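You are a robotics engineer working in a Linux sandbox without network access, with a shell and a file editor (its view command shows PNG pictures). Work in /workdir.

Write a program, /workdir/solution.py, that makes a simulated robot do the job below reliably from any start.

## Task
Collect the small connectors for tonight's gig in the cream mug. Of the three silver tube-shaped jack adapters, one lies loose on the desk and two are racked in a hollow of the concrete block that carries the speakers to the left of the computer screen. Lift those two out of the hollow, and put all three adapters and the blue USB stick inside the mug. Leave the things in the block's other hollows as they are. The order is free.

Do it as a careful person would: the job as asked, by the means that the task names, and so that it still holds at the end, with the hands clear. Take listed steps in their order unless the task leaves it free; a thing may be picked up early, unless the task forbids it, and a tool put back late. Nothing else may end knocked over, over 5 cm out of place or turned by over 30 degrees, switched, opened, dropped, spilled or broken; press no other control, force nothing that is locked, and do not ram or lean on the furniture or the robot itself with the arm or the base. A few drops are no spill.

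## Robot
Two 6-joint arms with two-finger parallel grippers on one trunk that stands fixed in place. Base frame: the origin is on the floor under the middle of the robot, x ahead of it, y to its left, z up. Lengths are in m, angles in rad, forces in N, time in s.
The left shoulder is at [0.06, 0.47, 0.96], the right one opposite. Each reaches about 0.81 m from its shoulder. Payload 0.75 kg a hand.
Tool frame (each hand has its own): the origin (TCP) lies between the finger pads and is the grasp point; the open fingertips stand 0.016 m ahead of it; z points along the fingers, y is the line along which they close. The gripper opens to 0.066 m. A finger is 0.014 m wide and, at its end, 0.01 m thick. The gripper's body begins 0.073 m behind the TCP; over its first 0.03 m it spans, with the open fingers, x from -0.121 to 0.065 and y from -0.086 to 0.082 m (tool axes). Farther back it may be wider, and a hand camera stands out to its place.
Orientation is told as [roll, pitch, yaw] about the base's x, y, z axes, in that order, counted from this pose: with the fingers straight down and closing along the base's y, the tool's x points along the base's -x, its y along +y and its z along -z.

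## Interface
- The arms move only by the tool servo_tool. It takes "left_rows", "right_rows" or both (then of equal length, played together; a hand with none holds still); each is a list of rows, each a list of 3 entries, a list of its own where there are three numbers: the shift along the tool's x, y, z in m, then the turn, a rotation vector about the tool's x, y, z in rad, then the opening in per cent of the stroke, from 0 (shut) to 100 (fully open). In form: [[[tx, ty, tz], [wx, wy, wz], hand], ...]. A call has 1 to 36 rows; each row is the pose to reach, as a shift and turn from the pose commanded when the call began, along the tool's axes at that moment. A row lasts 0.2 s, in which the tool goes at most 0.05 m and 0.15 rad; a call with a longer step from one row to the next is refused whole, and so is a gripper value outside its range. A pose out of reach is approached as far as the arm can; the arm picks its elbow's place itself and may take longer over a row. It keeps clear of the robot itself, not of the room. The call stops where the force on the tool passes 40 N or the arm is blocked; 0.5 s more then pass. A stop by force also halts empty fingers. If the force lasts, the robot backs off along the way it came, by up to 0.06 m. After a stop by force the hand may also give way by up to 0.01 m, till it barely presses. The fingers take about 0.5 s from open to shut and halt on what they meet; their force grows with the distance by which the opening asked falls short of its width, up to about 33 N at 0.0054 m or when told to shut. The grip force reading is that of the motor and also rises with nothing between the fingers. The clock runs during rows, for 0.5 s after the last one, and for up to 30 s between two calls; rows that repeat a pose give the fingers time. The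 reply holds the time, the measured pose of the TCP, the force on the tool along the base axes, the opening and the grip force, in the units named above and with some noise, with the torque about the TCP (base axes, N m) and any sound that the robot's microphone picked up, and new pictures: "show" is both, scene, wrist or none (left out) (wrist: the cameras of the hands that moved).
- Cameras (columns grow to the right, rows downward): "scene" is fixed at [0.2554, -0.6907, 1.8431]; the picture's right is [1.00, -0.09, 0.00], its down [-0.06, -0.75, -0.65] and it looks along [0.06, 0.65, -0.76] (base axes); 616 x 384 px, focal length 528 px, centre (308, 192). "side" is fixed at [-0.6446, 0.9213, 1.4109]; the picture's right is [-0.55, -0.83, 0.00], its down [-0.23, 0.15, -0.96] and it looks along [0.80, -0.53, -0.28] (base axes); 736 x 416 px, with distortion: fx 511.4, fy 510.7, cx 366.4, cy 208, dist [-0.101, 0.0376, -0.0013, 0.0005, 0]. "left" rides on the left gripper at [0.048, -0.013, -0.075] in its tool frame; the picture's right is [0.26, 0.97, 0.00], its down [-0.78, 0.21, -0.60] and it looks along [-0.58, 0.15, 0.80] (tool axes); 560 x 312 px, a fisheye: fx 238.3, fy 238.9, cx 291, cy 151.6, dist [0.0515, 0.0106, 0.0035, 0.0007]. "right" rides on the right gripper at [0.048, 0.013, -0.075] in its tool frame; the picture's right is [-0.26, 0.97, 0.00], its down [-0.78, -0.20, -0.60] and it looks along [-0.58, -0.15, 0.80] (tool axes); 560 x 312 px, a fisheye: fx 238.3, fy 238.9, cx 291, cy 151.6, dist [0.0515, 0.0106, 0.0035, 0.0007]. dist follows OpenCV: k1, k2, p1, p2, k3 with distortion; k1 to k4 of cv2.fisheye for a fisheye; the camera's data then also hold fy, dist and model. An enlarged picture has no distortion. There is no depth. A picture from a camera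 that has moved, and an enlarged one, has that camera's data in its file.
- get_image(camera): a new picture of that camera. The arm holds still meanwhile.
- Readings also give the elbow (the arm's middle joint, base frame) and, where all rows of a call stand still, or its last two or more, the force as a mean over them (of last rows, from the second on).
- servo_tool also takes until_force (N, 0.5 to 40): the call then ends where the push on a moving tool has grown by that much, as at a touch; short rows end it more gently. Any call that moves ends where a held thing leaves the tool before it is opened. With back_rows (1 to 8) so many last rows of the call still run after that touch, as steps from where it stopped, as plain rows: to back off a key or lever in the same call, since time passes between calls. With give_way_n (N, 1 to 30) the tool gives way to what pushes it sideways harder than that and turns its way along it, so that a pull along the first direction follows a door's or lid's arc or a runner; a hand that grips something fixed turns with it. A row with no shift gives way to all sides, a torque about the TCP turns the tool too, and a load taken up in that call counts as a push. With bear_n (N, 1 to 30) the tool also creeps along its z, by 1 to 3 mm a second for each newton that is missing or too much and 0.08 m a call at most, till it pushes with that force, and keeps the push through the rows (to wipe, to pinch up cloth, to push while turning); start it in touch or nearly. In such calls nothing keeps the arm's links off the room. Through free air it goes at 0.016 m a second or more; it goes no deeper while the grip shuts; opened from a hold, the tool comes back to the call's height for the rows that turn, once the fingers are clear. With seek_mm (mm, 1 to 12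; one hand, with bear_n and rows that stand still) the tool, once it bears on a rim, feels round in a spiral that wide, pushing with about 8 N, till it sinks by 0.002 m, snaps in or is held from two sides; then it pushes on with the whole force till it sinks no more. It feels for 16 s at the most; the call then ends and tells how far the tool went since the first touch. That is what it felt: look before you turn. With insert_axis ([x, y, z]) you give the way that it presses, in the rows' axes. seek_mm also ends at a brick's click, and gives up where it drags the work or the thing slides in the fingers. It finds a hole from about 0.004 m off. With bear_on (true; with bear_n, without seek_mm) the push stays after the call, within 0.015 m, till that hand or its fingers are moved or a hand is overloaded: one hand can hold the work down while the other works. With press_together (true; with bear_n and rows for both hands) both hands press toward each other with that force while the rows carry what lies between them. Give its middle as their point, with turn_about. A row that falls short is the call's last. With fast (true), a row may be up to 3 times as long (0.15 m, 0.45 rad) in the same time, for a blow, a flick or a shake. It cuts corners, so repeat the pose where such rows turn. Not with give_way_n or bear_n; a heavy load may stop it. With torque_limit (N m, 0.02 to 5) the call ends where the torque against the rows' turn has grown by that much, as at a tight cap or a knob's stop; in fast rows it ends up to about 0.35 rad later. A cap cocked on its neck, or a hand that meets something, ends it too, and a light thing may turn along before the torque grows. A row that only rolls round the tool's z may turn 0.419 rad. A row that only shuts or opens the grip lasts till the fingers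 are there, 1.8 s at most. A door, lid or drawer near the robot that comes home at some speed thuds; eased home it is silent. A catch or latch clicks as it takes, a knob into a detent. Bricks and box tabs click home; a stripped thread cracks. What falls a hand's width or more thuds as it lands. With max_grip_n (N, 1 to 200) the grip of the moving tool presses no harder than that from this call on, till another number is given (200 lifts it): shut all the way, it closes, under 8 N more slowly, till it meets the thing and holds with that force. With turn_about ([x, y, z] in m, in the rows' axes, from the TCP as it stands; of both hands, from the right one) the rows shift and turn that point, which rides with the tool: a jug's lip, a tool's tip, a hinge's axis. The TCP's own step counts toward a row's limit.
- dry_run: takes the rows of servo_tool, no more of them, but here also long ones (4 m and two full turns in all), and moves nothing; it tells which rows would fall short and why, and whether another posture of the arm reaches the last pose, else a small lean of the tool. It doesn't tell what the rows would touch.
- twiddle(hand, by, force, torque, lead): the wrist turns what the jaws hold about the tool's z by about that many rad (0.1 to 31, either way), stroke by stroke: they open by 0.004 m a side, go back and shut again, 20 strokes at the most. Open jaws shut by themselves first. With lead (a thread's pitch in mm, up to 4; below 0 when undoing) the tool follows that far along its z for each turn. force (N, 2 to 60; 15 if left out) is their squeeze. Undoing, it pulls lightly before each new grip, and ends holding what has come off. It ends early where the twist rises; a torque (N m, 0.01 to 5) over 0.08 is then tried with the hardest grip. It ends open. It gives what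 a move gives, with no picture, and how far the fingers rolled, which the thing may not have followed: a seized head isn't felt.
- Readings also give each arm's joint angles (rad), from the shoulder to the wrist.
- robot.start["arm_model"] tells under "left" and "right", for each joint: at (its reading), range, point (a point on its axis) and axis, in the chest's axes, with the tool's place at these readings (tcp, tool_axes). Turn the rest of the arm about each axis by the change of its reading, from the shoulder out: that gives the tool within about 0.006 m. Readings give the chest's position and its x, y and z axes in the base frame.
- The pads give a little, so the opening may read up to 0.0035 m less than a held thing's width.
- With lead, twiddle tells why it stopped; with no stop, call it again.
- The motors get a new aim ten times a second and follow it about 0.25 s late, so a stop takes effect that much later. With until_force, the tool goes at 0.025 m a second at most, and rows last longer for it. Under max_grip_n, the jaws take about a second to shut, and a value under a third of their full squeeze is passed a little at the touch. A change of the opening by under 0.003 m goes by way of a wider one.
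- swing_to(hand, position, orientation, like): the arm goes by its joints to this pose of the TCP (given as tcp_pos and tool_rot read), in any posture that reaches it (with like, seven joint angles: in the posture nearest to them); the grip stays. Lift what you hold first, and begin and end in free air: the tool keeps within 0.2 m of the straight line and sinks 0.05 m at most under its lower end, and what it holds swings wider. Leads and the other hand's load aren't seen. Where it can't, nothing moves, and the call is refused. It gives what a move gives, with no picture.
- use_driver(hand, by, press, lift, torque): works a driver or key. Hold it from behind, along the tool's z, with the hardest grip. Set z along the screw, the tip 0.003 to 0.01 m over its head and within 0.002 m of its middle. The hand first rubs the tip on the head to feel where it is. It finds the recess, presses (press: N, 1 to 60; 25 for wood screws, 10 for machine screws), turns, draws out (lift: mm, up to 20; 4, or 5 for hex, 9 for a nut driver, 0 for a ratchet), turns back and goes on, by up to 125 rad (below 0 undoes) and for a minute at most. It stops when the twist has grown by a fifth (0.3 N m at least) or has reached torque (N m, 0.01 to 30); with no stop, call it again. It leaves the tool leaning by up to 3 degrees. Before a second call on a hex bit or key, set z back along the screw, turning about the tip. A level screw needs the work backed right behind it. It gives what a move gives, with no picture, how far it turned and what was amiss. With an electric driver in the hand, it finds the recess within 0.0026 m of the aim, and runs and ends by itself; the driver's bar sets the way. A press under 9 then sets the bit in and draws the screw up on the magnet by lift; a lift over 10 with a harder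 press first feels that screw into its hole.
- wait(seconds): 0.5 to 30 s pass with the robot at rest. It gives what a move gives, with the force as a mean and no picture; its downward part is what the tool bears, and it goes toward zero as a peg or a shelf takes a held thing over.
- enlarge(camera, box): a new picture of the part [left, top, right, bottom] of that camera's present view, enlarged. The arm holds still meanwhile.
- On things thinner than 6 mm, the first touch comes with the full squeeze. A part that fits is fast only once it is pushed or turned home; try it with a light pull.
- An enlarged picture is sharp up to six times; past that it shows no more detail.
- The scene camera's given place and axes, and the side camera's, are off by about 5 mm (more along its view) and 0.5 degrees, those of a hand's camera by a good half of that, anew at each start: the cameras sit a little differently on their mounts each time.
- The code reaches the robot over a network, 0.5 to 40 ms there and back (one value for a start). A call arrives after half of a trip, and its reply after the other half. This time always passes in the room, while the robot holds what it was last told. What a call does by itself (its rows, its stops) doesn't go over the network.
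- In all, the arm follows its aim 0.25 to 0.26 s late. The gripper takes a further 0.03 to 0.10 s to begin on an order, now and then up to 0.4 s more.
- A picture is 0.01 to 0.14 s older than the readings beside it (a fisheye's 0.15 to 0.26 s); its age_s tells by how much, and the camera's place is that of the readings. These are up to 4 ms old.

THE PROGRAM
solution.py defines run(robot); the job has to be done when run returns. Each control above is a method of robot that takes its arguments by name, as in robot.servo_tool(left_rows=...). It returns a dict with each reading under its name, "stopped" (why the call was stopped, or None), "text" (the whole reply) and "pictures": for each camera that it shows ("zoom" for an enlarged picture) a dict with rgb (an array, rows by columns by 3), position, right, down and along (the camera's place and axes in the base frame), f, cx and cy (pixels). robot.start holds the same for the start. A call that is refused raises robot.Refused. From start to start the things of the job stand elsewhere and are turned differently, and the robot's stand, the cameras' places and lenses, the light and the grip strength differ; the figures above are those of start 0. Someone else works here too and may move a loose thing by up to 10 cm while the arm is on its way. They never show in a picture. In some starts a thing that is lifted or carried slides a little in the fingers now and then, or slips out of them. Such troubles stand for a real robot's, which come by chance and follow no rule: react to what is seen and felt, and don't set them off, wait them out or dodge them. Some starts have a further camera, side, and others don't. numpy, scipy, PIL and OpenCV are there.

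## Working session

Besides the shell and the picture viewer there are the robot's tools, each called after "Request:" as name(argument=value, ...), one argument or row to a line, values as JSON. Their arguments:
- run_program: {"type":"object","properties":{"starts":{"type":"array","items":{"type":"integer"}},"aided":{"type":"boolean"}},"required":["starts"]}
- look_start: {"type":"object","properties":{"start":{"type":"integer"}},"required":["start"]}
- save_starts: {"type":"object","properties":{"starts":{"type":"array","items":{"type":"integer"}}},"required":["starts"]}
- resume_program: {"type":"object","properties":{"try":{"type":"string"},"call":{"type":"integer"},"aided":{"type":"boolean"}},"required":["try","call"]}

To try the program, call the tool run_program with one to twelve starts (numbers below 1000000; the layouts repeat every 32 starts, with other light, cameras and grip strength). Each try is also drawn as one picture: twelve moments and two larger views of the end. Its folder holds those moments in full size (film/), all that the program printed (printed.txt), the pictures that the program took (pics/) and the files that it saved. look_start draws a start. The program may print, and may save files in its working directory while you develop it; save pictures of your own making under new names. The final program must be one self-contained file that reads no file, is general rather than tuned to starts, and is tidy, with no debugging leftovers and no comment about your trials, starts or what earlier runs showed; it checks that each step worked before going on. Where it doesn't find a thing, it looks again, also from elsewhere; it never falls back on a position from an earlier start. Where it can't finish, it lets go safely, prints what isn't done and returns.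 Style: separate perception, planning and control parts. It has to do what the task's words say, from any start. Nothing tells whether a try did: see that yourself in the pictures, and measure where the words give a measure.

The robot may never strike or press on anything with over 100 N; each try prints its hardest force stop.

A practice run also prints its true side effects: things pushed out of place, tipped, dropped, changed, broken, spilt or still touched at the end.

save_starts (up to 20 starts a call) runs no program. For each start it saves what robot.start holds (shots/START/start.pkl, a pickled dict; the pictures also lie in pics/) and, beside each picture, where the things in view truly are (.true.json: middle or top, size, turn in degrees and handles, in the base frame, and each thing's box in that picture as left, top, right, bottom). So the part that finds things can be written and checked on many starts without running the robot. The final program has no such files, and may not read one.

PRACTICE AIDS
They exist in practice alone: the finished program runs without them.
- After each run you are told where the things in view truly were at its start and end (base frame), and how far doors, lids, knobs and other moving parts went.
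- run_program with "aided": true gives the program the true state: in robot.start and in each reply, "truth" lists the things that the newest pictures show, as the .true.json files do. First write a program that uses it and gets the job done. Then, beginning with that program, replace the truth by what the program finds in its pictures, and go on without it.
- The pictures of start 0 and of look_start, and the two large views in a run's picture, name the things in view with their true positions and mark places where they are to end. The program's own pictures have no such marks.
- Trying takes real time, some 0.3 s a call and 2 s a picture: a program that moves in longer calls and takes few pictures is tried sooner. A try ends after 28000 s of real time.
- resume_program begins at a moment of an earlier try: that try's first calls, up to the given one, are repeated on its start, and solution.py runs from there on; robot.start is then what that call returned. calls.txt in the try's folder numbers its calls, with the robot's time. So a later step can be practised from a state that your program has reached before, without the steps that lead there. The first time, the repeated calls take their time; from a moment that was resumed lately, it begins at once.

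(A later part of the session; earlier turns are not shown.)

```bash
cd /workdir; cat src/10_geometry.py src/20_camera.py
```

```text
"""Collect three jack adapters and a USB stick in the mug.

The left arm does the work. Its readings are a few degrees off, so every close
move is steered by the hand camera, against the outline of a known shape.
An adapter that lies too deep in the hollow for the fingers is first drawn
forward with the wooden shim, which the right arm fetches and puts back.
A mug that crowds a connector is slid aside, and back at the end.
The parts are: geometry, perception, planning, control and the job itself.
Lengths are in m, angles in rad; a pose is a 4 x 4 matrix.
"""
import contextlib
import dataclasses
import functools
import itertools

import cv2
import numpy as np
from scipy.spatial.transform import Rotation


class Setback(Exception):
    """A step did not work, but may when it is tried again."""


# =============================================================================
# Geometry: poses, the arm, and the shapes of the hand and of the things
# =============================================================================

X, Y, Z = np.eye(3)
DEG = np.pi / 180
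FINGERS_DOWN = np.diag([-1.0, 1.0, -1.0])


def unit(vector):
    return vector / np.linalg.norm(vector, axis=-1, keepdims=True)


def turn(vector):
    return Rotation.from_rotvec(vector).as_matrix()


def turn_vector(rotation):
    return Rotation.from_matrix(rotation).as_rotvec()


def pose(position=(0, 0, 0), rotation=np.eye(3)):
    matrix = np.eye(4)
    matrix[:3, :3], matrix[:3, 3] = rotation, position
    return matrix


def nudge(change):
    """The pose for six numbers: a shift and a rotation vector."""
    return pose(change[:3], turn(change[3:6]))


def level_pose(position, heading):
    return pose(position, turn(heading * Z))


def inverse(matrix):
    return pose(-matrix[:3, 3] @ matrix[:3, :3], matrix[:3, :3].T)


def place(matrix, points):
    return np.asarray(points) @ matrix[:3, :3].T + matrix[:3, 3]


def shifted(matrix, shift):
    return pose(shift) @ matrix


def heading_of(vector):
    return np.arctan2(vector[1], vector[0])


def pointing(heading, dip, roll=0.0):
    """Tool axes with the fingers along a heading, dipped below the level.

    At roll 0 the fingers close sideways and the camera hangs below them.
    """
    return turn(heading * Z) @ turn((np.pi / 2 + dip) * Y) @ turn(roll * Z)


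def straight_line(start, end, step, angle_step=None, first=False):
    """Poses from just after start, or with first from start itself, up to end."""
    shift, twist = end[:3, 3] - start[:3, 3], turn_vector(start[:3, :3].T @ end[:3, :3])
    count = int(max(np.linalg.norm(shift) / step, np.linalg.norm(twist) / (angle_step or 4 * step))) + 1
    return [pose(start[:3, 3] + share * shift, start[:3, :3] @ turn(share * twist))
            for share in np.linspace(0, 1, count + 1)[0 if first else 1:]]


def lattice(*axes):
    return np.stack(np.meshgrid(*axes, indexing="ij"), -1).reshape(-1, len(axes))


def span(low, high, step):
    return np.linspace(low, high, int(round((high - low) / step)) + 1)


def around(points, distance):
    """Six points round each of these."""
    return (points[:, None] + distance * np.array([X, Y, Z, -X, -Y, -Z])).reshape(-1, 3)


def run_lengths(curve):
    return np.r_[0, np.cumsum(np.linalg.norm(np.diff(curve, axis=0), axis=1))]


def resampled(values, curve, step):
    """Values that belong to the points of a curve, taken at even steps along it."""
    run = run_lengths(curve)
    return np.column_stack([np.interp(np.arange(0, run[-1], step), run, column) for column in values.T])


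def box_points(low, high, step):
    """Points all over the faces of a box; step is one length, or one for each axis."""
    counts = (np.subtract(high, low) / step).astype(int) + 2
    points = lattice(*map(np.linspace, low, high, counts))
    return points[((points == low) | (points == high)).any(1)]


def corner_distance(*beyond):
    """The signed distance from a solid, given how far a point is beyond each of its faces."""
    beyond = np.array(np.broadcast_arrays(*beyond))
    return np.linalg.norm(np.maximum(beyond, 0), axis=0) + np.minimum(beyond.max(0), 0)


def box_distance(points, low, high):
    return corner_distance(*np.moveaxis(np.maximum(low - points, points - high), -1, 0))


def circle(radius, height=0.0, count=48):
    angle = np.arange(count) * 2 * np.pi / count
    return np.column_stack([radius * np.cos(angle), radius * np.sin(angle), height + 0 * angle])


# --- the arm -----------------------------------------------------------------

SHOULDER = {"left": np.array([0.06, 0.47, 0.96]), "right": np.array([0.06, -0.47, 0.96])}
UPPER_ARM = np.array([0.0596, 0.0, 0.3])
FOREARM = 0.3
WRIST_TO_TCP = 0.1997
JOINT_LOW = np.array([-3.054, -1.815, 0.035, -3.054, -1.833, -3.054])
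JOINT_HIGH = np.array([3.054, 1.222, 3.107, 3.054, 2.199, 3.054])


def arm_points(joints, side="left"):
    """The elbow, the wrist and the tool pose for six joint angles."""
    upper = turn(-joints[0] * Z) @ turn(joints[1] * Y)
    fore = upper @ turn(joints[2] * Y)
    tool = fore @ turn(-joints[3] * Z) @ turn(joints[4] * Y) @ turn(-joints[5] * Z)
    elbow = SHOULDER[side] + upper @ UPPER_ARM
    wrist = elbow + FOREARM * fore[:, 2]
    return elbow, wrist, pose(wrist + WRIST_TO_TCP * tool[:, 2], tool)


def tool_pose(joints, side="left"):
    return arm_points(joints, side)[2]


def joint_angles(tool, side="left"):
    """The joint angles of the elbow-up posture for a tool pose, or None."""
    wrist = tool[:3, 3] - WRIST_TO_TCP * tool[:3, 2] - SHOULDER[side]
    upper = np.linalg.norm(UPPER_ARM)
    cosine = (wrist @ wrist - upper ** 2 - FOREARM ** 2) / (2 * upper * FOREARM)
    if abs(cosine) > 1:
        return None
    bend, crank = np.arccos(cosine), np.arctan2(UPPER_ARM[0], UPPER_ARM[2])
    lean = (np.arctan2(np.hypot(*wrist[:2]), wrist[2])
            - np.arctan2(FOREARM * np.sin(bend), upper + FOREARM * cosine))
    heading = heading_of(wrist)
    rest = (turn(heading * Z) @ turn((lean + bend) * Y)).T @ tool[:3, :3]
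    return np.array([-heading, lean - crank, bend + crank, -np.arctan2(rest[1, 2], rest[0, 2]),
                     np.arccos(np.clip(rest[2, 2], -1, 1)), -np.arctan2(rest[2, 1], -rest[2, 0])])


# --- the hand (tool frame) ---------------------------------------------------

STROKE = 0.066
TIP = np.array([0.0, 0.0, 0.016])           # midway between the fingertips
HEEL = TIP + 0.007 * X                      # the tips' edge on the camera's side
CAMERA = np.array([0.048, -0.013, -0.075])
FREE_SIGHT = unit(np.array([-0.27, 0.06, 0.96]))    # the middle of what it sees past the fingers
HAND_BODY = np.vstack([
    box_points((-0.022, -0.082, -0.103), (0.022, 0.082, -0.073), 0.02),     # the fingers' rail
    box_points((-0.121, -0.025, -0.135), (-0.03, 0.025, -0.09), 0.02),      # the bracket
    box_points((0.02, -0.028, -0.095), (0.066, 0.002, -0.068), 0.02),       # the camera
    *[circle(0.038, -back, 10) for back in (0.12, 0.15, 0.18, 0.21)]])      # the wrist
FINGER = np.vstack([        # the room that a finger needs, with y counted from its inner face
    box_points((-0.007, 0, -0.016), (0.007, 0.01, 0.016), (0.02, 0.03, 0.003)),
    box_points((-0.0083, 0, -0.021), (0.0083, 0.0163, -0.016), (0.02, 0.03, 0.003)),
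    box_points((-0.0183, 0, -0.042), (0.0156, 0.0242, -0.021), (0.02, 0.03, 0.003)),
    box_points((-0.028, 0, -0.073), (0.027, 0.028, -0.042), (0.02, 0.03, 0.016))])


def fingers(opening):
    return np.vstack([(FINGER + opening / 2 * Y) * [1, side, 1] for side in (1, -1)])


def hand_points(opening):
    return np.vstack([fingers(opening), HAND_BODY])


def finger_edge(back, opening, finger, camera_side, outer):
    """Points on one of the four long edges that a finger shows, so far back from its tip."""
    back = np.asarray(back, float)
    x = 0.0093 + 0.195 * back if camera_side else -0.0007 - 0.365 * back
    y = 0.0003 + 0.442 * back if outer else -0.0002 + 0.098 * back
    return TIP + np.column_stack([x, finger * (opening / 2 + y), -back])


def finger_hull(opening, finger):
    """Points round all that a finger hides."""
    back = span(0, 0.054, 0.003)
    edges = [finger_edge(back, opening, finger, *kind) for kind in itertools.product((True, False), repeat=2)]
    root = lattice((-0.0272, 0.0275), (0.007, 0.017, 0.027), (-0.045, -0.05, -0.055))
    foot = lattice((-0.0237, 0.0183), (0.008, 0.027), (-0.062, -0.071))
    return np.vstack(edges + [(np.vstack([root, foot]) + opening / 2 * Y) * [1, finger, 1]])


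# --- the block (its frame: x into the hollows, y to the left, z up; the origin
#     is on the floor of the leftmost hollow, in the middle of its mouth) ------

HOLLOWS = ((0.0, 0.0407), (-0.1082, 0.0425), (-0.2173, 0.0412))     # middle, half width
HOLLOW_HEIGHT = 0.0498
HOLLOW_FILLET = 0.0167
HOLLOW_FLOOR = 0.0008
HOLLOW_ROOM = ((-1, -0.0415, HOLLOW_FLOOR), (1, 0.0415, 0.0486))    # what the leftmost one leaves the fingers
BLOCK_SIDES = (-0.305, 0.0916)
BLOCK_FOOT, BLOCK_TOP = -0.022, 0.070


def hollow_outline(middle, half_width, step=0.003):
    """The mouth of a hollow, as a closed run of points."""
    corners = []
    for quarter, (left, up) in enumerate(((1, 1), (-1, 1), (-1, -1), (1, -1))):
        angle = np.linspace(quarter, quarter + 1, 12) * np.pi / 2
        centre = np.array([left * (half_width - HOLLOW_FILLET), up * (HOLLOW_HEIGHT / 2 - HOLLOW_FILLET)])
        corners.append(centre + HOLLOW_FILLET * np.column_stack([np.cos(angle), np.sin(angle)]))
    loop = np.vstack(corners + corners[:1])[:49] + [middle, HOLLOW_HEIGHT / 2]
    return np.insert(resampled(loop, loop, step), 0, 0, axis=1)


def in_hollow(points):
    """How far points in the block's frame are inside the nearest hollow's walls."""
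    up = np.abs(points[..., 2] - HOLLOW_HEIGHT / 2) - HOLLOW_HEIGHT / 2 + HOLLOW_FILLET
    return np.max([HOLLOW_FILLET - corner_distance(np.abs(points[..., 1] - middle) - half_width + HOLLOW_FILLET, up)
                   for middle, half_width in HOLLOWS], axis=0)


# --- the workplace (its frame: the block's origin, turned square to the desk) -

BLOCK_SKEW = 28 * DEG
DESK_LEVEL = -0.194
DESK_CORNER = (-0.283, 0.098)       # its front left one
FURNITURE = (       # turn, low corner, high corner
    (BLOCK_SKEW, (0.0, BLOCK_SIDES[0], BLOCK_FOOT), (0.3, BLOCK_SIDES[1], 0.8)),    # block and speakers
    (0.0, (0.0, -1.5, -0.05), (0.5, 0.11, -0.015)),                                 # shelf
    (0.0, (0.0, 0.07, -0.2), (0.5, 0.11, -0.02)),                                   # its side
    (0.0, (0.19, -1.5, -0.05), (0.5, -0.2, 0.8)),                                   # screen
    (12 * DEG, (-0.085, -0.013, -0.2), (0.02, 0.09, -0.098)),                       # recorder
    (0.0, (-0.085, -1.5, -0.2), (0.2, -0.355, -0.13)),                              # audio interface
    (0.0, (-0.205, -1.5, -0.2), (0.0, -0.52, -0.17)))                               # keyboard


# --- the mug (its frame: x towards the handle, the origin under its middle) ---

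MUG_HEIGHT, MUG_RADIUS, MUG_BORE = 0.095, 0.039, 0.0355
HANDLE_BOX = ((0.0, -0.009, 0.018), (0.078, 0.009, 0.088))
MUG_OUTLINE = np.vstack([circle(MUG_RADIUS, height) for height in (0, MUG_HEIGHT)])
HANDLE_LOOP = np.array([(0.05, 0, 0.08), (0.06, 0, 0.078), (0.068, 0, 0.07), (0.072, 0, 0.056), (0.068, 0, 0.042)])


# --- the connectors (frame: x along the thing, z up; the origin is in the
#     middle of the blunt end) -------------------------------------------------

@dataclasses.dataclass(frozen=True)
class Shape:
    """A thick body with a thin plug."""
    name: str
    length: float
    body_length: float
    width: float
    height: float
    plug_width: float
    grips: tuple        # where along it the fingers may take it, best first
    blue: bool

    def parts(self):
        """The body's and the plug's box."""
        body, plug = np.array([0, self.width, self.height]) / 2, np.array([0, self.plug_width, self.height / 2]) / 2
        return (-body, body + self.body_length * X), (self.body_length * X - plug, plug + self.length * X)

    def points(self, step=0.02):
        return np.vstack([box_points(low, high, (step, 0.02, 0.02)) for low, high in self.parts()])


ADAPTER = Shape("jack adapter", 0.048, 0.018, 0.0125, 0.0113, 0.0064, (0.01,), False)
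STICK = Shape("USB stick", 0.052, 0.040, 0.018, 0.009, 0.012, (0.021, 0.012, 0.029), True)
SHIM = Shape("wooden shim", 0.13, 0.13, 0.018, 0.003, 0.0, (), False)
AXIS_HEIGHT = HOLLOW_FLOOR + ADAPTER.height / 2      # of an adapter in the hollow
BARREL_RADIUS, SOCKET_RADIUS = 0.006, 0.0018


@dataclasses.dataclass
class Item:
    shape: Shape
    pose: np.ndarray

    def points(self, step=0.02):
        return place(self.pose, self.shape.points(step))

    def at(self, along):
        return place(self.pose, along * X)

    def middle(self):
        return self.at(self.shape.length / 2)

    def ground(self):
        """The level on which it lies."""
        return self.pose[2, 3] - self.shape.height / 2

    def seen_from(self, frame):
        return Item(self.shape, inverse(frame) @ self.pose)


def ring(radius, first=0.0, last=2 * np.pi, count=32):
    """Points of a circle round the x axis, counted from the top."""
    angle = np.linspace(first, last, count, endpoint=False) + (last - first) / count / 2
    return radius * np.column_stack([0 * angle, np.sin(angle), np.cos(angle)])


# =============================================================================
# Perception
# =============================================================================

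class View:
    """A picture of the hand camera, with the hand's pose, its opening and what it holds."""

    def __init__(self, picture, hand=None, opening=None, mount=np.eye(4), held=None):
        self.rgb = np.asarray(picture["rgb"], np.float32)
        self.smooth = cv2.GaussianBlur(self.rgb, (0, 0), 0.7)
        axes = np.column_stack([picture[name] for name in ("right", "down", "along")])
        self.camera = pose(picture["position"], axes) @ mount
        self.focal = np.array([picture["f"], picture.get("fy", picture["f"])])
        self.centre = np.array([picture["cx"], picture["cy"]]) - 0.5
        self.model, self.dist = picture.get("model"), picture.get("dist")
        self.size = np.array(self.rgb.shape[1::-1])
        self.hand, self.opening, self.held = hand, opening, held
        self.block = None       # the block's pose as it showed from here

    def pixels(self, points):
        x, y, z = np.moveaxis((points - self.camera[:3, 3]) @ self.camera[:3, :3], -1, 0)
        if self.model == "fisheye":
            radius = np.hypot(x, y) + 1e-12
            angle = np.minimum(np.arctan2(radius, z), 1.5)
            scale = angle * np.polyval(np.r_[self.dist[::-1], 1], angle ** 2) / radius
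            a, b = x * scale, y * scale
        else:
            a, b = x / np.maximum(z, 1e-4), y / np.maximum(z, 1e-4)
            if self.model == "radial":
                k1, k2, p1, p2, k3 = self.dist
                r2 = np.minimum(a * a + b * b, 1.5)
                scale = np.polyval([k3, k2, k1, 1], r2)
                a, b = (a * scale + 2 * p1 * a * b + p2 * (r2 + 2 * a * a),
                        b * scale + 2 * p2 * a * b + p1 * (r2 + 2 * b * b))
        return np.stack([a, b], -1) * self.focal + self.centre

    def colours(self, pixels, image=None):
        flat = pixels.reshape(-1, pixels.shape[-2], 2).astype(np.float32)
        image = self.smooth if image is None else image
        values = [cv2.remap(image, part, None, cv2.INTER_LINEAR, borderMode=cv2.BORDER_REPLICATE)
                  for part in np.array_split(flat, len(flat) // 30000 + 1)]
        return np.concatenate(values).reshape(pixels.shape[:-1] + image.shape[2:])

    def inside(self, pixels):
        fits = ((pixels > 2) & (pixels < self.size - 3)).all(-1)
        if self.model == "fisheye":
            fits &= np.linalg.norm((pixels - self.centre) / self.focal, axis=-1) < 1.12
        return fits

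    def finger_mask(self):
        mask = np.zeros(self.rgb.shape[:2], np.uint8)
        parts = [self.held.points()] if self.held else []
        for finger in (1, -1):
            points = finger_hull(self.opening, finger)
            parts += [points[points[:, 2] > -0.04], points[points[:, 2] < -0.03]]
        for part in parts:
            corners = np.clip(self.pixels(place(self.hand, part)), -3e4, 3e4).astype(np.int32)
            cv2.fillConvexPoly(mask, cv2.convexHull(corners), 255)
        return cv2.dilate(mask, np.ones((5, 5), np.uint8))

    def shows(self, pixels):
        """Which pixels are in the picture and not behind the fingers."""
        return self.inside(pixels) & (self.colours(pixels, self.finger_mask) == 0)


def normals_of(curves):
    tangent = unit(np.concatenate([np.gradient(curve, axis=-2) for curve in curves], -2) + 1e-12)
    return np.stack([tangent[..., 1], -tangent[..., 0]], -1)


def colour_step(before, after):
    """The strength of an edge of any colour, from 0 to 1."""
    change = np.linalg.norm(after - before, axis=-1)
    return change / (change + 12 + 0.1 * np.linalg.norm(after + before, axis=-1))


def rising_step(before, after):
    """The strength of an edge from dark to bright, from 0 to 1."""
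    change = np.maximum((after - before).sum(-1), 0)
    return change / (change + 20 + 0.1 * (after + before).sum(-1))


def find_edges(view, curves, reach, step, masked):
    """The strongest edge across each point of the curves: place, normal and weight."""
    points, normals = np.vstack(curves), normals_of(curves)
    offsets = np.arange(-reach - 1, reach + 1.01, 0.25)
    profile = view.colours(points[:, None] + offsets[:, None] * normals[:, None])
    before, after, offsets = profile[:, :-8], profile[:, 8:], offsets[4:-4]
    strength = step(before, after)
    change = np.linalg.norm(after - before, axis=-1) * (strength > 0)
    peaks = np.zeros_like(change, bool)
    peaks[:, 1:-1] = (change[:, 1:-1] >= change[:, :-2]) & (change[:, 1:-1] > change[:, 2:])
    merit = peaks * strength * (1 - 0.4 * (offsets / reach) ** 2)
    found = points + offsets[merit.argmax(1), None] * normals
    seen = view.shows(found) if masked else view.inside(found)
    return found, normals, np.minimum(merit.max(1) / 0.4, 1) * seen, seen


def fit_outline(views, outline, spread, reaches, step=colour_step, start=None, masked=True):
    """Fit parameters so that outline(view, parameters), curves in pixels, lies on edges.

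    spread is how far each parameter is expected to be from zero; reaches are the
    search distances of the rounds, as angles. Gives the parameters and the share of
    the visible outline that lies on an edge.
    """
    spread = np.asarray(spread, float)
    values = np.zeros(len(spread)) if start is None else np.array(start, float)

    def points_at(parameters):
        return np.vstack([curve for view in views for curve in outline(view, parameters)])

    for reach in reaches:
        parts = [find_edges(view, outline(view, values), max(1.5, reach * view.focal[0]), step, masked)
                 for view in views]
        found, normals, weight, seen = (np.concatenate(column) for column in zip(*parts))
        slack = np.concatenate([np.full(len(part[0]), max(0.5, reach * view.focal[0] / 3))
                                for view, part in zip(views, parts)])
        here = points_at(values)
        miss = ((found - here) * normals).sum(1) / slack
        slope = np.column_stack([((points_at(values + 1e-3 * change) - here) * normals).sum(1) * 1e3 / slack
                                 for change in np.diag(spread)])
        move = np.zeros(len(spread))
        for _ in range(6):
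            trust = 0.25 * weight / (1 + (miss - slope @ move) ** 2) ** 2
            move = np.linalg.solve((slope.T * trust) @ slope + np.eye(len(spread)),
                                   slope.T @ (trust * miss) - values / spread)
        values = values + move * spread
    agrees = weight * (np.abs(miss - slope @ move) < 1.5)
    return values, agrees.sum() / max(seen.sum(), 0.25 * len(seen))


def edge_support(view, curves, gap=1.0, step=colour_step, masked=True):
    """The mean edge strength along curves, which may hold many guesses at once."""
    points, normals = np.concatenate(curves, -2), normals_of(curves)
    seen = view.shows(points) if masked else view.inside(points)
    strength = step(view.colours(points - gap * normals), view.colours(points + gap * normals))
    return (strength * seen).sum(-1) / np.maximum(seen.sum(-1), 0.6 * seen.shape[-1])


# --- the hand camera's mount -------------------------------------------------

def finger_outline(opening):
    """The edges of the fingers that the hand camera sees against the background."""
    curves = []
    for finger in (1, -1):
        curves.append(finger_edge(span(0.002, 0.04, 0.002), opening, finger, True, True))
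        if opening > 0.015:
            curves.append(finger_edge(span(0.002, 0.05, 0.002), opening, finger, False, False))
        if opening > 0.03 or finger > 0:
            corners = [finger_edge([0], opening, finger, side, False)[0] for side in (True, False)]
            curves.append(np.linspace(*corners, 8)[1:-1])
    return curves


def find_mount(views):
    """How the hand camera really sits, from the fingers: a correction and its merit."""
    def outline(view, change):
        undo = view.camera @ inverse(nudge(change)) @ inverse(view.camera)
        play = change[6] * (view.opening - STROKE / 2) / STROKE + change[7]
        return [view.pixels(place(undo @ view.hand, curve)) for curve in finger_outline(view.opening + play)]

    shifts = lattice(*[span(-0.009, 0.009, 0.001)] * 3)
    support = sum(edge_support(view, [view.pixels(place(view.hand, curve) - (shifts @ view.camera[:3, :3].T)[:, None])
                                      for curve in finger_outline(view.opening)], 0.006 * view.focal[0], masked=False)
                  for view in views)
    best = shifts[np.argmax(support)]
    change, merit = fit_outline(views, outline, [0.004] * 3 + [0.005] * 3 + [0.0005] * 2,
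                                (0.02, 0.012, 0.012, 0.008, 0.006, 0.006), start=np.r_[best, np.zeros(5)], masked=False)
    return nudge(change), merit
```

```bash
cd /workdir; cat src/40_planning.py
```

```text
# =============================================================================
# Planning
# =============================================================================

class Room:
    """The workplace as last seen: the block with the furniture round it, the desk and the mug."""

    def __init__(self, block, mug=None):
        self.block, self.mug = block, mug

    def with_mug_shifted(self, shift):
        return Room(self.block, shifted(self.mug, shift))

    @property
    def frame(self):
        return level_pose(self.block[:3, 3], heading_of(self.block[:3, 0]) - BLOCK_SKEW)

    @property
    def desk(self):
        """The desk's level, as the block and the mug tell it."""
        return np.mean([self.block[2, 3] + DESK_LEVEL] + ([] if self.mug is None else [self.mug[2, 3]]))

    def spot(self, ahead, left):
        return np.r_[place(self.frame, (ahead, left, 0))[:2], self.desk]

    def from_furniture(self, points, pieces=FURNITURE):
        local = place(inverse(self.frame), points)
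        return np.min([box_distance(local @ turn(skew * Z), *corners) for skew, *corners in pieces], axis=0)

    def from_mug(self, points):
        if self.mug is None:
            return np.ones(points.shape[:-1])
        local = place(inverse(self.mug), points)
        body = corner_distance(np.linalg.norm(local[..., :2], axis=-1) - MUG_RADIUS, local[..., 2] - MUG_HEIGHT)
        return np.minimum(body, box_distance(local, *HANDLE_BOX))

    def near_clearance(self, points):
        """The gap to the mug, or to the furniture, whose place is known less well."""
        return min(self.from_mug(points).min(), self.from_furniture(points).min() - 0.012)

    def travel_clearance(self, points):
        """The gap to the furniture and to a mug that may stand anywhere on the desk."""
        return min(points[:, 2].min() - self.desk - MUG_HEIGHT, self.from_furniture(points).min())

    def in_sight(self, camera, points):
        lines = np.linspace(points, camera, 30)
        return min(self.from_mug(lines).min(), self.from_furniture(lines).min()) > 0

    def on_desk(self, points):
        """Whether points are well within the desk's edges."""
        ahead, left, _ = place(inverse(self.frame), points).T
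        return ahead.min() > DESK_CORNER[0] + 0.025 and left.max() < DESK_CORNER[1] - 0.015


# --- reach and routes --------------------------------------------------------

EASY_LOW = np.array([-2.8, -1.6, 0.72, -2.9, 0.2, -2.9])      # joint angles that leave room for corrections
EASY_HIGH = np.array([2.8, 1.15, 2.9, 2.9, 2.05, 2.9])
DETOURS = (     # how far the shoulder goes up and the elbow in
    (0, 0), (0.1, 0), (0.2, 0), (0.2, 0.2), (0.35, 0.1), (0.35, 0.35), (0.5, 0), (0.5, 0.3))


def within_reach(tool, side="left"):
    joints = joint_angles(tool, side)
    return joints is not None and (joints > EASY_LOW).all() and (joints < EASY_HIGH).all()


def strain(*tools):
    """A cost for a stretched arm, whose friction reads as a force on the hand."""
    return (max(1.0 - min(joint_angles(tool)[2] for tool in tools), 0) / 0.2) ** 2


def arm_cloud(joints, hand, side="left"):
    """Points of the forearm and of a hand, given in its tool frame."""
    elbow, wrist, tool = arm_points(joints, side)
    return np.vstack([place(tool, hand), around(np.linspace(wrist, elbow, 6), 0.04)])


def cloud_at(tool, hand, side="left"):
    return arm_cloud(joint_angles(tool, side), hand, side)


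def backed(tool, distance):
    return tool @ pose(-distance * Z)


def lowest(tool, points):
    return place(tool, points)[:, 2].min()


def backed_up_to(tool, hand, level):
    """The pose drawn back along the fingers until all of the hand is above a level."""
    return backed(tool, max(level - lowest(tool, hand), 0) / -tool[2, 2])


def joint_line(start, end):
    """Joint angles from start to end, close enough for one row each."""
    count = int(np.abs(end - start) @ [0.5, 0.4, 0.35, 0.2, 0.2, 0.15] / 0.05) + 3
    return np.linspace(start, end, count + 1)


def plan_route(room, start, goal, hand, side="left"):
    """Joint angles from start to goal, with as small a detour as keeps the arm clear."""
    line = joint_line(start, goal)
    arch = np.sin(np.linspace(0, np.pi, len(line)))
    routes = []
    for up, inward in DETOURS:
        route = line + np.outer(arch, [0, -up, inward, 0, 0, 0])
        gaps = np.array([room.travel_clearance(arm_cloud(joints, hand, side)) for joints in route])
        spare = (gaps - np.linspace(*np.minimum(gaps[[0, -1]], 0.035), len(line))).min()
        if spare > -0.004:
            return route
        routes.append((spare, route))
    spare, route = max(routes, key=lambda pair: pair[0])
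    if spare < -0.02:
        raise Setback("there is no free route")
    return route


def plan_view(room, spot, round_by=0.0, side="left"):
    """A hand pose from which the camera looks steeply down on a spot; round_by turns it round the spot."""
    hand, towards = hand_points(STROKE), heading_of(spot - SHOULDER[side]) + round_by
    options = lattice(span(-75, 75, 15) * DEG, span(30, 100, 10) * DEG, (0.24, 0.3))
    for swing, dip, distance in sorted(options, key=lambda o: 0.5 * abs(o[0]) + abs(o[1] - 90 * DEG) + o[2]):
        axes = pointing(towards + swing, dip)
        tool = pose(spot - distance * axes @ FREE_SIGHT, axes) @ pose(-CAMERA)
        if (within_reach(tool, side) and room.travel_clearance(cloud_at(tool, hand, side)) > 0.03
                and room.from_furniture(np.linspace(place(tool, CAMERA), spot, 20)[:-3]).min() > 0):
            return tool
    return None


# --- on the desk -------------------------------------------------------------

TRAVEL_HEIGHT = MUG_HEIGHT + 0.03
EASY_COST = 3.0     # a grasp that costs more is an awkward one


@dataclasses.dataclass
class Grasp:
    """The hand's pose in the frame of a connector or of the block, its opening, the room it has and its cost."""
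    tool: np.ndarray
    opening: float
    gap: float
    cost: float


def cheapest(grasps):
    return min(filter(None, grasps), key=lambda grasp: grasp.cost, default=None)


def stand_off(tool, hand):
    """Where the approach to a grasp on the desk begins."""
    return backed_up_to(tool, hand, lowest(tool, hand) + TRAVEL_HEIGHT)


def approach_gap(room, tool, hand, least=-np.inf):
    """The narrowest gap on the approach to a grasp; the check ends at the first one under least."""
    gap = np.inf
    for step in straight_line(tool, stand_off(tool, hand), 0.025, first=True):
        gap = min(gap, room.near_clearance(cloud_at(step, hand)) if within_reach(step) else -1)
        if gap <= least:
            break
    return gap


@functools.cache
def grasp_options(shape):
    """Ways to take a lying connector: cost, hand's axes, place along it and opening, best first.

    A skewed grasp turns the connector as the fingers close; in a leaning one a finger stands higher.
    """
    skew, grip, play, back, dip, lean = lattice(span(-45, 45, 15) * DEG, shape.grips, (0.018, 0.01), (0, np.pi),
                                                span(60, 130, 5) * DEG, span(-16, 16, 4) * DEG).T
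    opening = shape.width / np.cos(skew) + 0.012 * np.abs(np.tan(skew)) + play
    axes = (turn(np.outer(skew, Z)) @ turn(np.outer(lean, X))
            @ turn(np.outer(back, Z)) @ turn(np.outer(np.pi / 2 + dip, Y)))
    costs = (1.5 * np.abs(skew) + 3 * skew ** 2 + 30 * np.abs(grip - grip[0]) + 40 * (play[0] - play)
             + 0.7 * np.arccos(-(axes @ unit(TIP - CAMERA))[:, 2]) ** 2 + 0.3 * np.arccos(-axes[:, 2, 2])
             + ((shape.width + 0.01) * lean / (0.35 * shape.height)) ** 2)
    return [(costs[i], axes[i], grip[i], opening[i]) for i in np.argsort(costs)]


def plan_desk_grasp(room, connector, most=np.inf):
    """A grasp along the fingers, as square and as well seen as the room allows; None if all cost too much."""
    desk, best = connector.ground(), None
    for cost, axes, grip, opening in grasp_options(connector.shape):
        if cost >= most:
            break
        hand = hand_points(opening)
        tool = connector.pose @ pose(grip * X, axes) @ pose(-TIP)
        tool = backed(tool, (desk - lowest(tool, fingers(opening))) / -tool[2, 2])
        ends = tool, stand_off(tool, hand)
        if lowest(tool, HAND_BODY) < desk + 0.008 or not all(map(within_reach, ends)):
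            continue
        cost += strain(*ends)
        if cost < most:
            least = max(0.016 - 0.007 * np.sqrt(most - cost), 0)
            gap = approach_gap(room, tool, hand, least)
            if gap > least:
                most = cost + (max(0.016 - gap, 0) / 0.007) ** 2
                best = Grasp(inverse(connector.pose) @ tool, opening, gap, most)
    return best


def is_square(shape, opening):
    """Whether fingers that are this far apart hold such a connector across its body."""
    return opening < shape.width + 0.005


def as_held(connector, hand, opening):
    """A lying connector in the tool frame, once the fingers have centred and perhaps squared it."""
    if not is_square(connector.shape, opening):
        held = connector.seen_from(hand)
        return Item(held.shape, shifted(held.pose, -held.middle()[1] * Y))
    along = unit(np.cross(hand[:3, 1], Z))
    along *= np.sign(along @ connector.pose[:3, 0])
    grip = place(hand, TIP)
    start = grip - along * ((grip - connector.at(0)) @ connector.pose[:3, 0])
    lying = level_pose(np.r_[start[:2], connector.pose[2, 3]], heading_of(along))
    return Item(connector.shape, lying).seen_from(hand)


def plan_put_down(room, tool, hand):
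    """Where to bring a held connector down on a free part of the desk, at about its present slant."""
    spots = [room.spot(-0.19, left) for left in (-0.03, -0.13, -0.25)]
    spot = max(spots, key=lambda spot: min(room.from_mug(spot), 0.09))
    dip = np.clip(np.arccos(-tool[2, 0]), 65 * DEG, 110 * DEG)
    sides = [heading_of(spot - SHOULDER["left"]) + swing * DEG for swing in (0, 45, -45, 90, -90)]
    options = [backed_up_to(hand_at(spot, dip, side), hand, room.desk) for side in sides]
    return max(options, key=lambda option: min(approach_gap(room, option, hand), 0.02))


# --- in the mug --------------------------------------------------------------

RELEASE_PLAY = 0.005
MUG_ROOM = MUG_BORE - 0.0065    # the radius within which hand and connector may go down
MUG_KEEP_FREE = 0.035           # the height that the connectors in the mug may take up


def mug_entries(hand, held, dips, guarded):
    """For each dip, the hand's pose that takes the held connector deepest into a mug, and that depth.

    The pose counts from the mug's foot. Out to the guarded radius, the hand stays over the rim.
    """
    centres = lattice(*[span(-0.03, 0.03, 0.002)] * 2)
    for dip in dips:
        axes = pointing(0, dip)
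        points, load = hand @ axes.T, held.points() @ axes.T
        radii = np.linalg.norm(points[:, :2] - centres[:, None], axis=-1)
        rims = np.where((radii > MUG_ROOM) & (radii < guarded), points[:, 2], 1).min(1) - 0.008
        rims = np.minimum(rims, load[:, 2].min() + MUG_HEIGHT - MUG_KEEP_FREE)
        best = np.argmax(rims - 0.05 * np.linalg.norm(centres - load[:, :2].mean(0), axis=1))
        depth = rims[best] - load[:, 2].mean()
        if depth > 0.004:
            yield pose(-np.r_[centres[best], rims[best] - MUG_HEIGHT], axes), depth


def plan_release(room, hand, held, start):
    """The hand's pose for letting go, as a shift from the mug's foot.

    A far mug is reached only with a flat hand, whose body then sinks beside it.
    """
    towards = heading_of(room.mug[:3, 3] - SHOULDER["left"])
    for dips, guarded in ((span(40, 130, 10), np.inf), (span(20, 160, 5), MUG_RADIUS + 0.02)):
        entries, options = mug_entries(hand, held, dips * DEG, guarded), []
        for (entry, depth), swing in itertools.product(entries, span(-180, 170, 10) * DEG):
            entry = level_pose((0, 0, 0), towards + swing) @ entry
            way = way_into_mug(room.mug, entry, hand)
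            if all(map(within_reach, way)):
                body = place(way[-1], HAND_BODY)
                gap = min(room.from_furniture(cloud_at(step, hand)).min() for step in way)
                if gap > 0.012 and room.from_mug(body).min() > 0.007 and body[:, 2].min() > room.desk + 0.025:
                    options.append((-40 * depth + 0.2 * np.abs(joint_angles(way[0]) - start).sum()
                                    + 100 * max(0.03 - gap, 0) + strain(*way), entry))
        if options:
            return min(options, key=lambda option: option[0])[1]
    raise Setback("the hand cannot get into the mug")


def way_into_mug(mug, entry, hand):
    """The poses on the way into the mug: in view of it, just over its rim, and inside."""
    inside, rim = shifted(entry, mug[:3, 3]), mug[2, 3] + MUG_HEIGHT
    over = shifted(inside, (rim + 0.012 - lowest(inside, hand)) * Z)
    return backed_up_to(over, hand, rim + 0.05), over, inside


# --- sliding the mug ---------------------------------------------------------

PINCH_OPENING = 0.026


def plan_pinch(room, shift, start):
    """The hand's pose with its pads round the mug's wall, for sliding it by a shift; or None.

    The pose counts from the mug's foot.
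    """
    hand, options = hand_points(PINCH_OPENING), []
    behind_pads = hand[hand[:, 2] < -0.017]
    for bearing, side, dip in lattice(span(45, 315, 15), (-90, 90), span(50, 130, 10)) * DEG:
        outward = heading_of(room.mug[:3, 0]) + bearing
        entry = hand_at(turn(outward * Z) @ X * (MUG_RADIUS + MUG_BORE) / 2, dip, outward + side, TIP / 3)
        entry = shifted(entry, (MUG_HEIGHT + 0.006 - lowest(entry, behind_pads)) * Z)
        way = [step for mug in (room.mug, shifted(room.mug, shift)) for step in way_into_mug(mug, entry, hand)]
        if all(map(within_reach, way)) and min(room.from_furniture(cloud_at(step, hand)).min() for step in way) > 0.02:
            travel = np.abs(joint_angles(way[0]) - start).sum()
            options.append((3 * np.cos(dip) ** 2 + 0.2 * travel + strain(*way), entry))
    return min(options, key=lambda option: option[0], default=(0, None))[1]


def plan_mug_shift(room, connector, others, start):
    """The least shift of the mug, past the other connectors, that frees a good grasp; None if none is of use."""
    lying, body = np.vstack([item.points(0.01) for item in (connector, *others)]), np.vstack([MUG_OUTLINE, HANDLE_LOOP])

    def gaps(shift):
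        moved = room.with_mug_shifted(shift)
        return np.array([moved.from_mug(lying).min(), moved.from_furniture(place(moved.mug, body)).min()])

    least = np.minimum(gaps(np.zeros(3)), (0.006, 0.02)) - 0.001
    shifts = [shift for shift in sorted(lattice(*[span(-0.1, 0.1, 0.02)] * 2, [0]), key=np.linalg.norm)
              if room.on_desk(place(room.mug, MUG_OUTLINE) + shift)
              and all((gaps(share * shift) > least).all() for share in span(0.1, 1, 0.1))]
    ideal = plan_desk_grasp(Room(room.block), connector)
    for dearer, shift in itertools.product((1, 2.2), shifts) if ideal else ():
        if plan_desk_grasp(room.with_mug_shifted(shift), connector, ideal.cost + dearer):
            if not shift.any():
                return None
            if plan_pinch(room, shift, start) is not None:
                return shift
    return None


# --- in the hollow (poses in the block's frame) ------------------------------

def block_clearance(points):
    """The room that points in the block's frame have at the adapters' hollow.

    A gap in front of the block counts threefold, since nothing has to slide along there.
    """
    inside, before = -box_distance(points, *HOLLOW_ROOM), -3 * points[..., 0]
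    both = np.hypot(np.maximum(inside, 0), np.maximum(before, 0))
    return np.where(both > 0, both, np.maximum(inside, before))


def hand_at(spot, dip, yaw=0.0, point=HEEL):
    """The pose that brings a point of the hand, its heel unless told otherwise, to a spot."""
    return pose(spot, pointing(yaw, dip)) @ pose(-point)


AMPLE_GAP = 0.003


def raised(tool, hand):
    """The pose, lifted off the hollow's floor as far as its roof allows."""
    points = place(tool, hand)
    top = points[points[:, 0] > 0, 2].max(initial=0)
    return shifted(tool, np.clip(HOLLOW_ROOM[1][2] - AMPLE_GAP - top, 0, 0.008) * Z)


def best_slant(room, spots, costs, point, opening, dips, best_dip, least_gap, play=lambda yaw: 1, held=None):
    """Choose a spot for a point of the hand, and a dip and yaw that leave the fingers room.

    play(yaw) is their gap to what lies between them. Gives the grasp, or None.
    """
    hand = np.vstack([fingers(opening), HAND_BODY[::3]] + ([held.points(0.005)] if held else [])) - point
    grasps = []
    for dip, yaw in lattice(dips, span(-20, 20, 2) * DEG):
        tool = room.block @ hand_at(spots[0], dip, yaw, point)
        if within_reach(tool):
            points = hand @ pointing(yaw, dip).T
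            near = points[points[:, 0] + spots[:, 0].max() > -AMPLE_GAP]
            gaps = np.minimum(block_clearance(spots[:, None] + near).min(1, initial=1), play(yaw))
            awkward = 1.5 * abs(yaw) + abs(dip - best_dip) + strain(tool) / 2
            totals = costs + 600 * np.maximum(AMPLE_GAP - gaps, 0) + awkward
            choice = np.where(gaps > least_gap, totals, np.inf).argmin()
            if gaps[choice] > least_gap:
                grasps.append(Grasp(hand_at(spots[choice], dip, yaw, point), opening, gaps[choice], totals[choice]))
    return cheapest(grasps)


def plan_barrel_grasp(room, face):
    """The pose from which the fingers sink round the barrel with this face, or None if they cannot get there."""
    bite, aside = lattice(span(0.012, 0.006, -0.003), span(-0.004, 0.004, 0.001)).T
    spots = np.column_stack([face[0] + bite, face[1] + aside, np.full_like(bite, HOLLOW_FLOOR + AMPLE_GAP)])
    costs = 6000 * (bite.max() - bite) ** 2 + 40 * np.abs(aside)
    options = []
    for opening in (0.024, 0.02, 0.017):
        def play(yaw):
            return (opening - ADAPTER.width) / 2 - np.maximum(np.abs(aside), np.abs(aside - bite * np.tan(yaw)))

        options.append(best_slant(room, spots, costs, HEEL, opening, span(0, 24, 3) * DEG, 18 * DEG, 0.002, play))
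    return cheapest(options)


def is_handy(room, face):
    """Whether the fingers can get at a barrel face even if it lies a little deeper and nearer to the wall."""
    return plan_barrel_grasp(room, face + (0.002, np.copysign(0.001, face[1]), 0)) is not None


def first_to_grasp(room, faces):
    """The first of these barrel faces that the fingers can get at, with its grasp; or None, None."""
    for face in faces:
        grasp = plan_barrel_grasp(room, face)
        if grasp:
            return face, grasp
    return None, None


WAY_OUT = np.array([(0.005, -0.016), (-0.125, -0.069)])     # the heel's way past the recorder, over the bare desk


# --- the shim ----------------------------------------------------------------

SHIM_OPENING = 0.04
SHIM_HOLDS = {      # each hand's pose in the shim's frame
    "right": hand_at((0.022, 0, -0.006), 40 * DEG),
    "left": hand_at((SHIM.length - 0.02, 0, -0.001), 0, np.pi, TIP)}
MEETINGS = [        # the shim's poses for changing hands
    pose((0.33, -0.07, 1.1), turn(heading * DEG * Z) @ turn(-rise * DEG * Y)) for heading, rise in ((90, 6), (100, 0))]
MOST_RAKED = 0.064      # how far the shim's end may come to the front without its middle leaving the shelf
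OVERHANG = 0.0105       # how far a barrel may stand over the hollow's edge
PIN_TOP = AXIS_HEIGHT + ADAPTER.plug_width / 2


def stretch(tool):
    """How much farther a pose takes the right wrist from its shoulder than the arm works well."""
    return max(np.linalg.norm(place(tool, -WRIST_TO_TCP * Z) - SHOULDER["right"]) - 0.558, 0)


def plan_rake(shim, home):
    """The shut right hand's pose just behind the shim's end and its way to the front; None if that is of no use."""
    way = min(MOST_RAKED - np.linalg.norm((shim - home)[:2, 3]), 0.032)
    if way < 0.015 or stretch(shim @ SHIM_HOLDS["right"]) < 0.028:
        return None
    starts = [shim @ hand_at((0.02, -0.026, -SHIM.height / 2), dip, yaw)
              for dip, yaw in lattice(span(40, 26, -2), (-75, -60)) * DEG]
    start = min(starts, key=stretch)
    if stretch(start) > 0.036:
        raise Setback("the shim is out of reach")
    return start, (way + 0.012) * shim[:3, 1] * [1, 1, 0]


def plan_shim_grip(shim):
    """The right hand's pose at the lying shim's end, in its frame. If need be it is skewed; the grip turns the shim."""
    heel = place(SHIM_HOLDS["right"], HEEL) + 0.004 * Z
    grips = [hand_at(heel, 40 * DEG, yaw) for yaw in span(0, -27, -3) * DEG]
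    return min(grips, key=lambda grip: max(stretch(shim @ grip), 0.014))


def plan_shim_return(home):
    """The pose for laying the shim back: as near to the one it had as the right hand reaches with ease."""
    nearer = unit((SHOULDER["right"] - home[:3, 3]) * [1, 1, 0])
    middle = SHIM.length / 2 * X
    options = [(np.hypot(angle, 13 * shift), shifted(home @ level_pose(middle, angle) @ pose(-middle), shift * nearer))
               for angle, shift in lattice(span(0, -22, -2) * DEG, span(0, 0.033, 0.003))]
    return min(options, key=lambda option: option[0] + 10 * stretch(option[1] @ SHIM_HOLDS["right"]))[1]


def plan_stroke(room, held, opening, face):
    """The hand's poses with the shim high and low over an adapter, on its barrel's far edge, and drawn to the front.

    The tip goes in high, since the shim may pivot in the fingers. An adapter too close to a wall for the
    fingers is drawn over the edge of the hollow.
    """
    tip, beyond = place(held.pose, -SHIM.height / 2 * Z), span(0.014, 0.005, -0.001)
    spots = [face[0] + ADAPTER.body_length, np.clip(face[1], -0.029, 0.029), PIN_TOP] + np.outer(beyond, X)
    costs, pitch = 3 * ((beyond[0] - beyond) / 0.008) ** 2, np.arcsin(-held.pose[0, 0])
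    high, low, down = (best_slant(room, spots + height * Z, costs, tip, opening, span(-8, 26, 1) * DEG,
                                  slope * DEG - pitch, 0.001, held=held)
                       for height, slope in ((0.018, 3), (0.008, 20), (0, 20)))
    if low is None or down is None:
        raise Setback("the shim does not reach the adapter")
    goal = 0.006 if face[0] > 0.03 or is_handy(room, np.r_[0.01, face[1:]]) else -OVERHANG
    return (high or low).tool, low.tool, shifted(down.tool, -0.003 * Z), shifted(down.tool, (goal - face[0], 0, -0.005))
```

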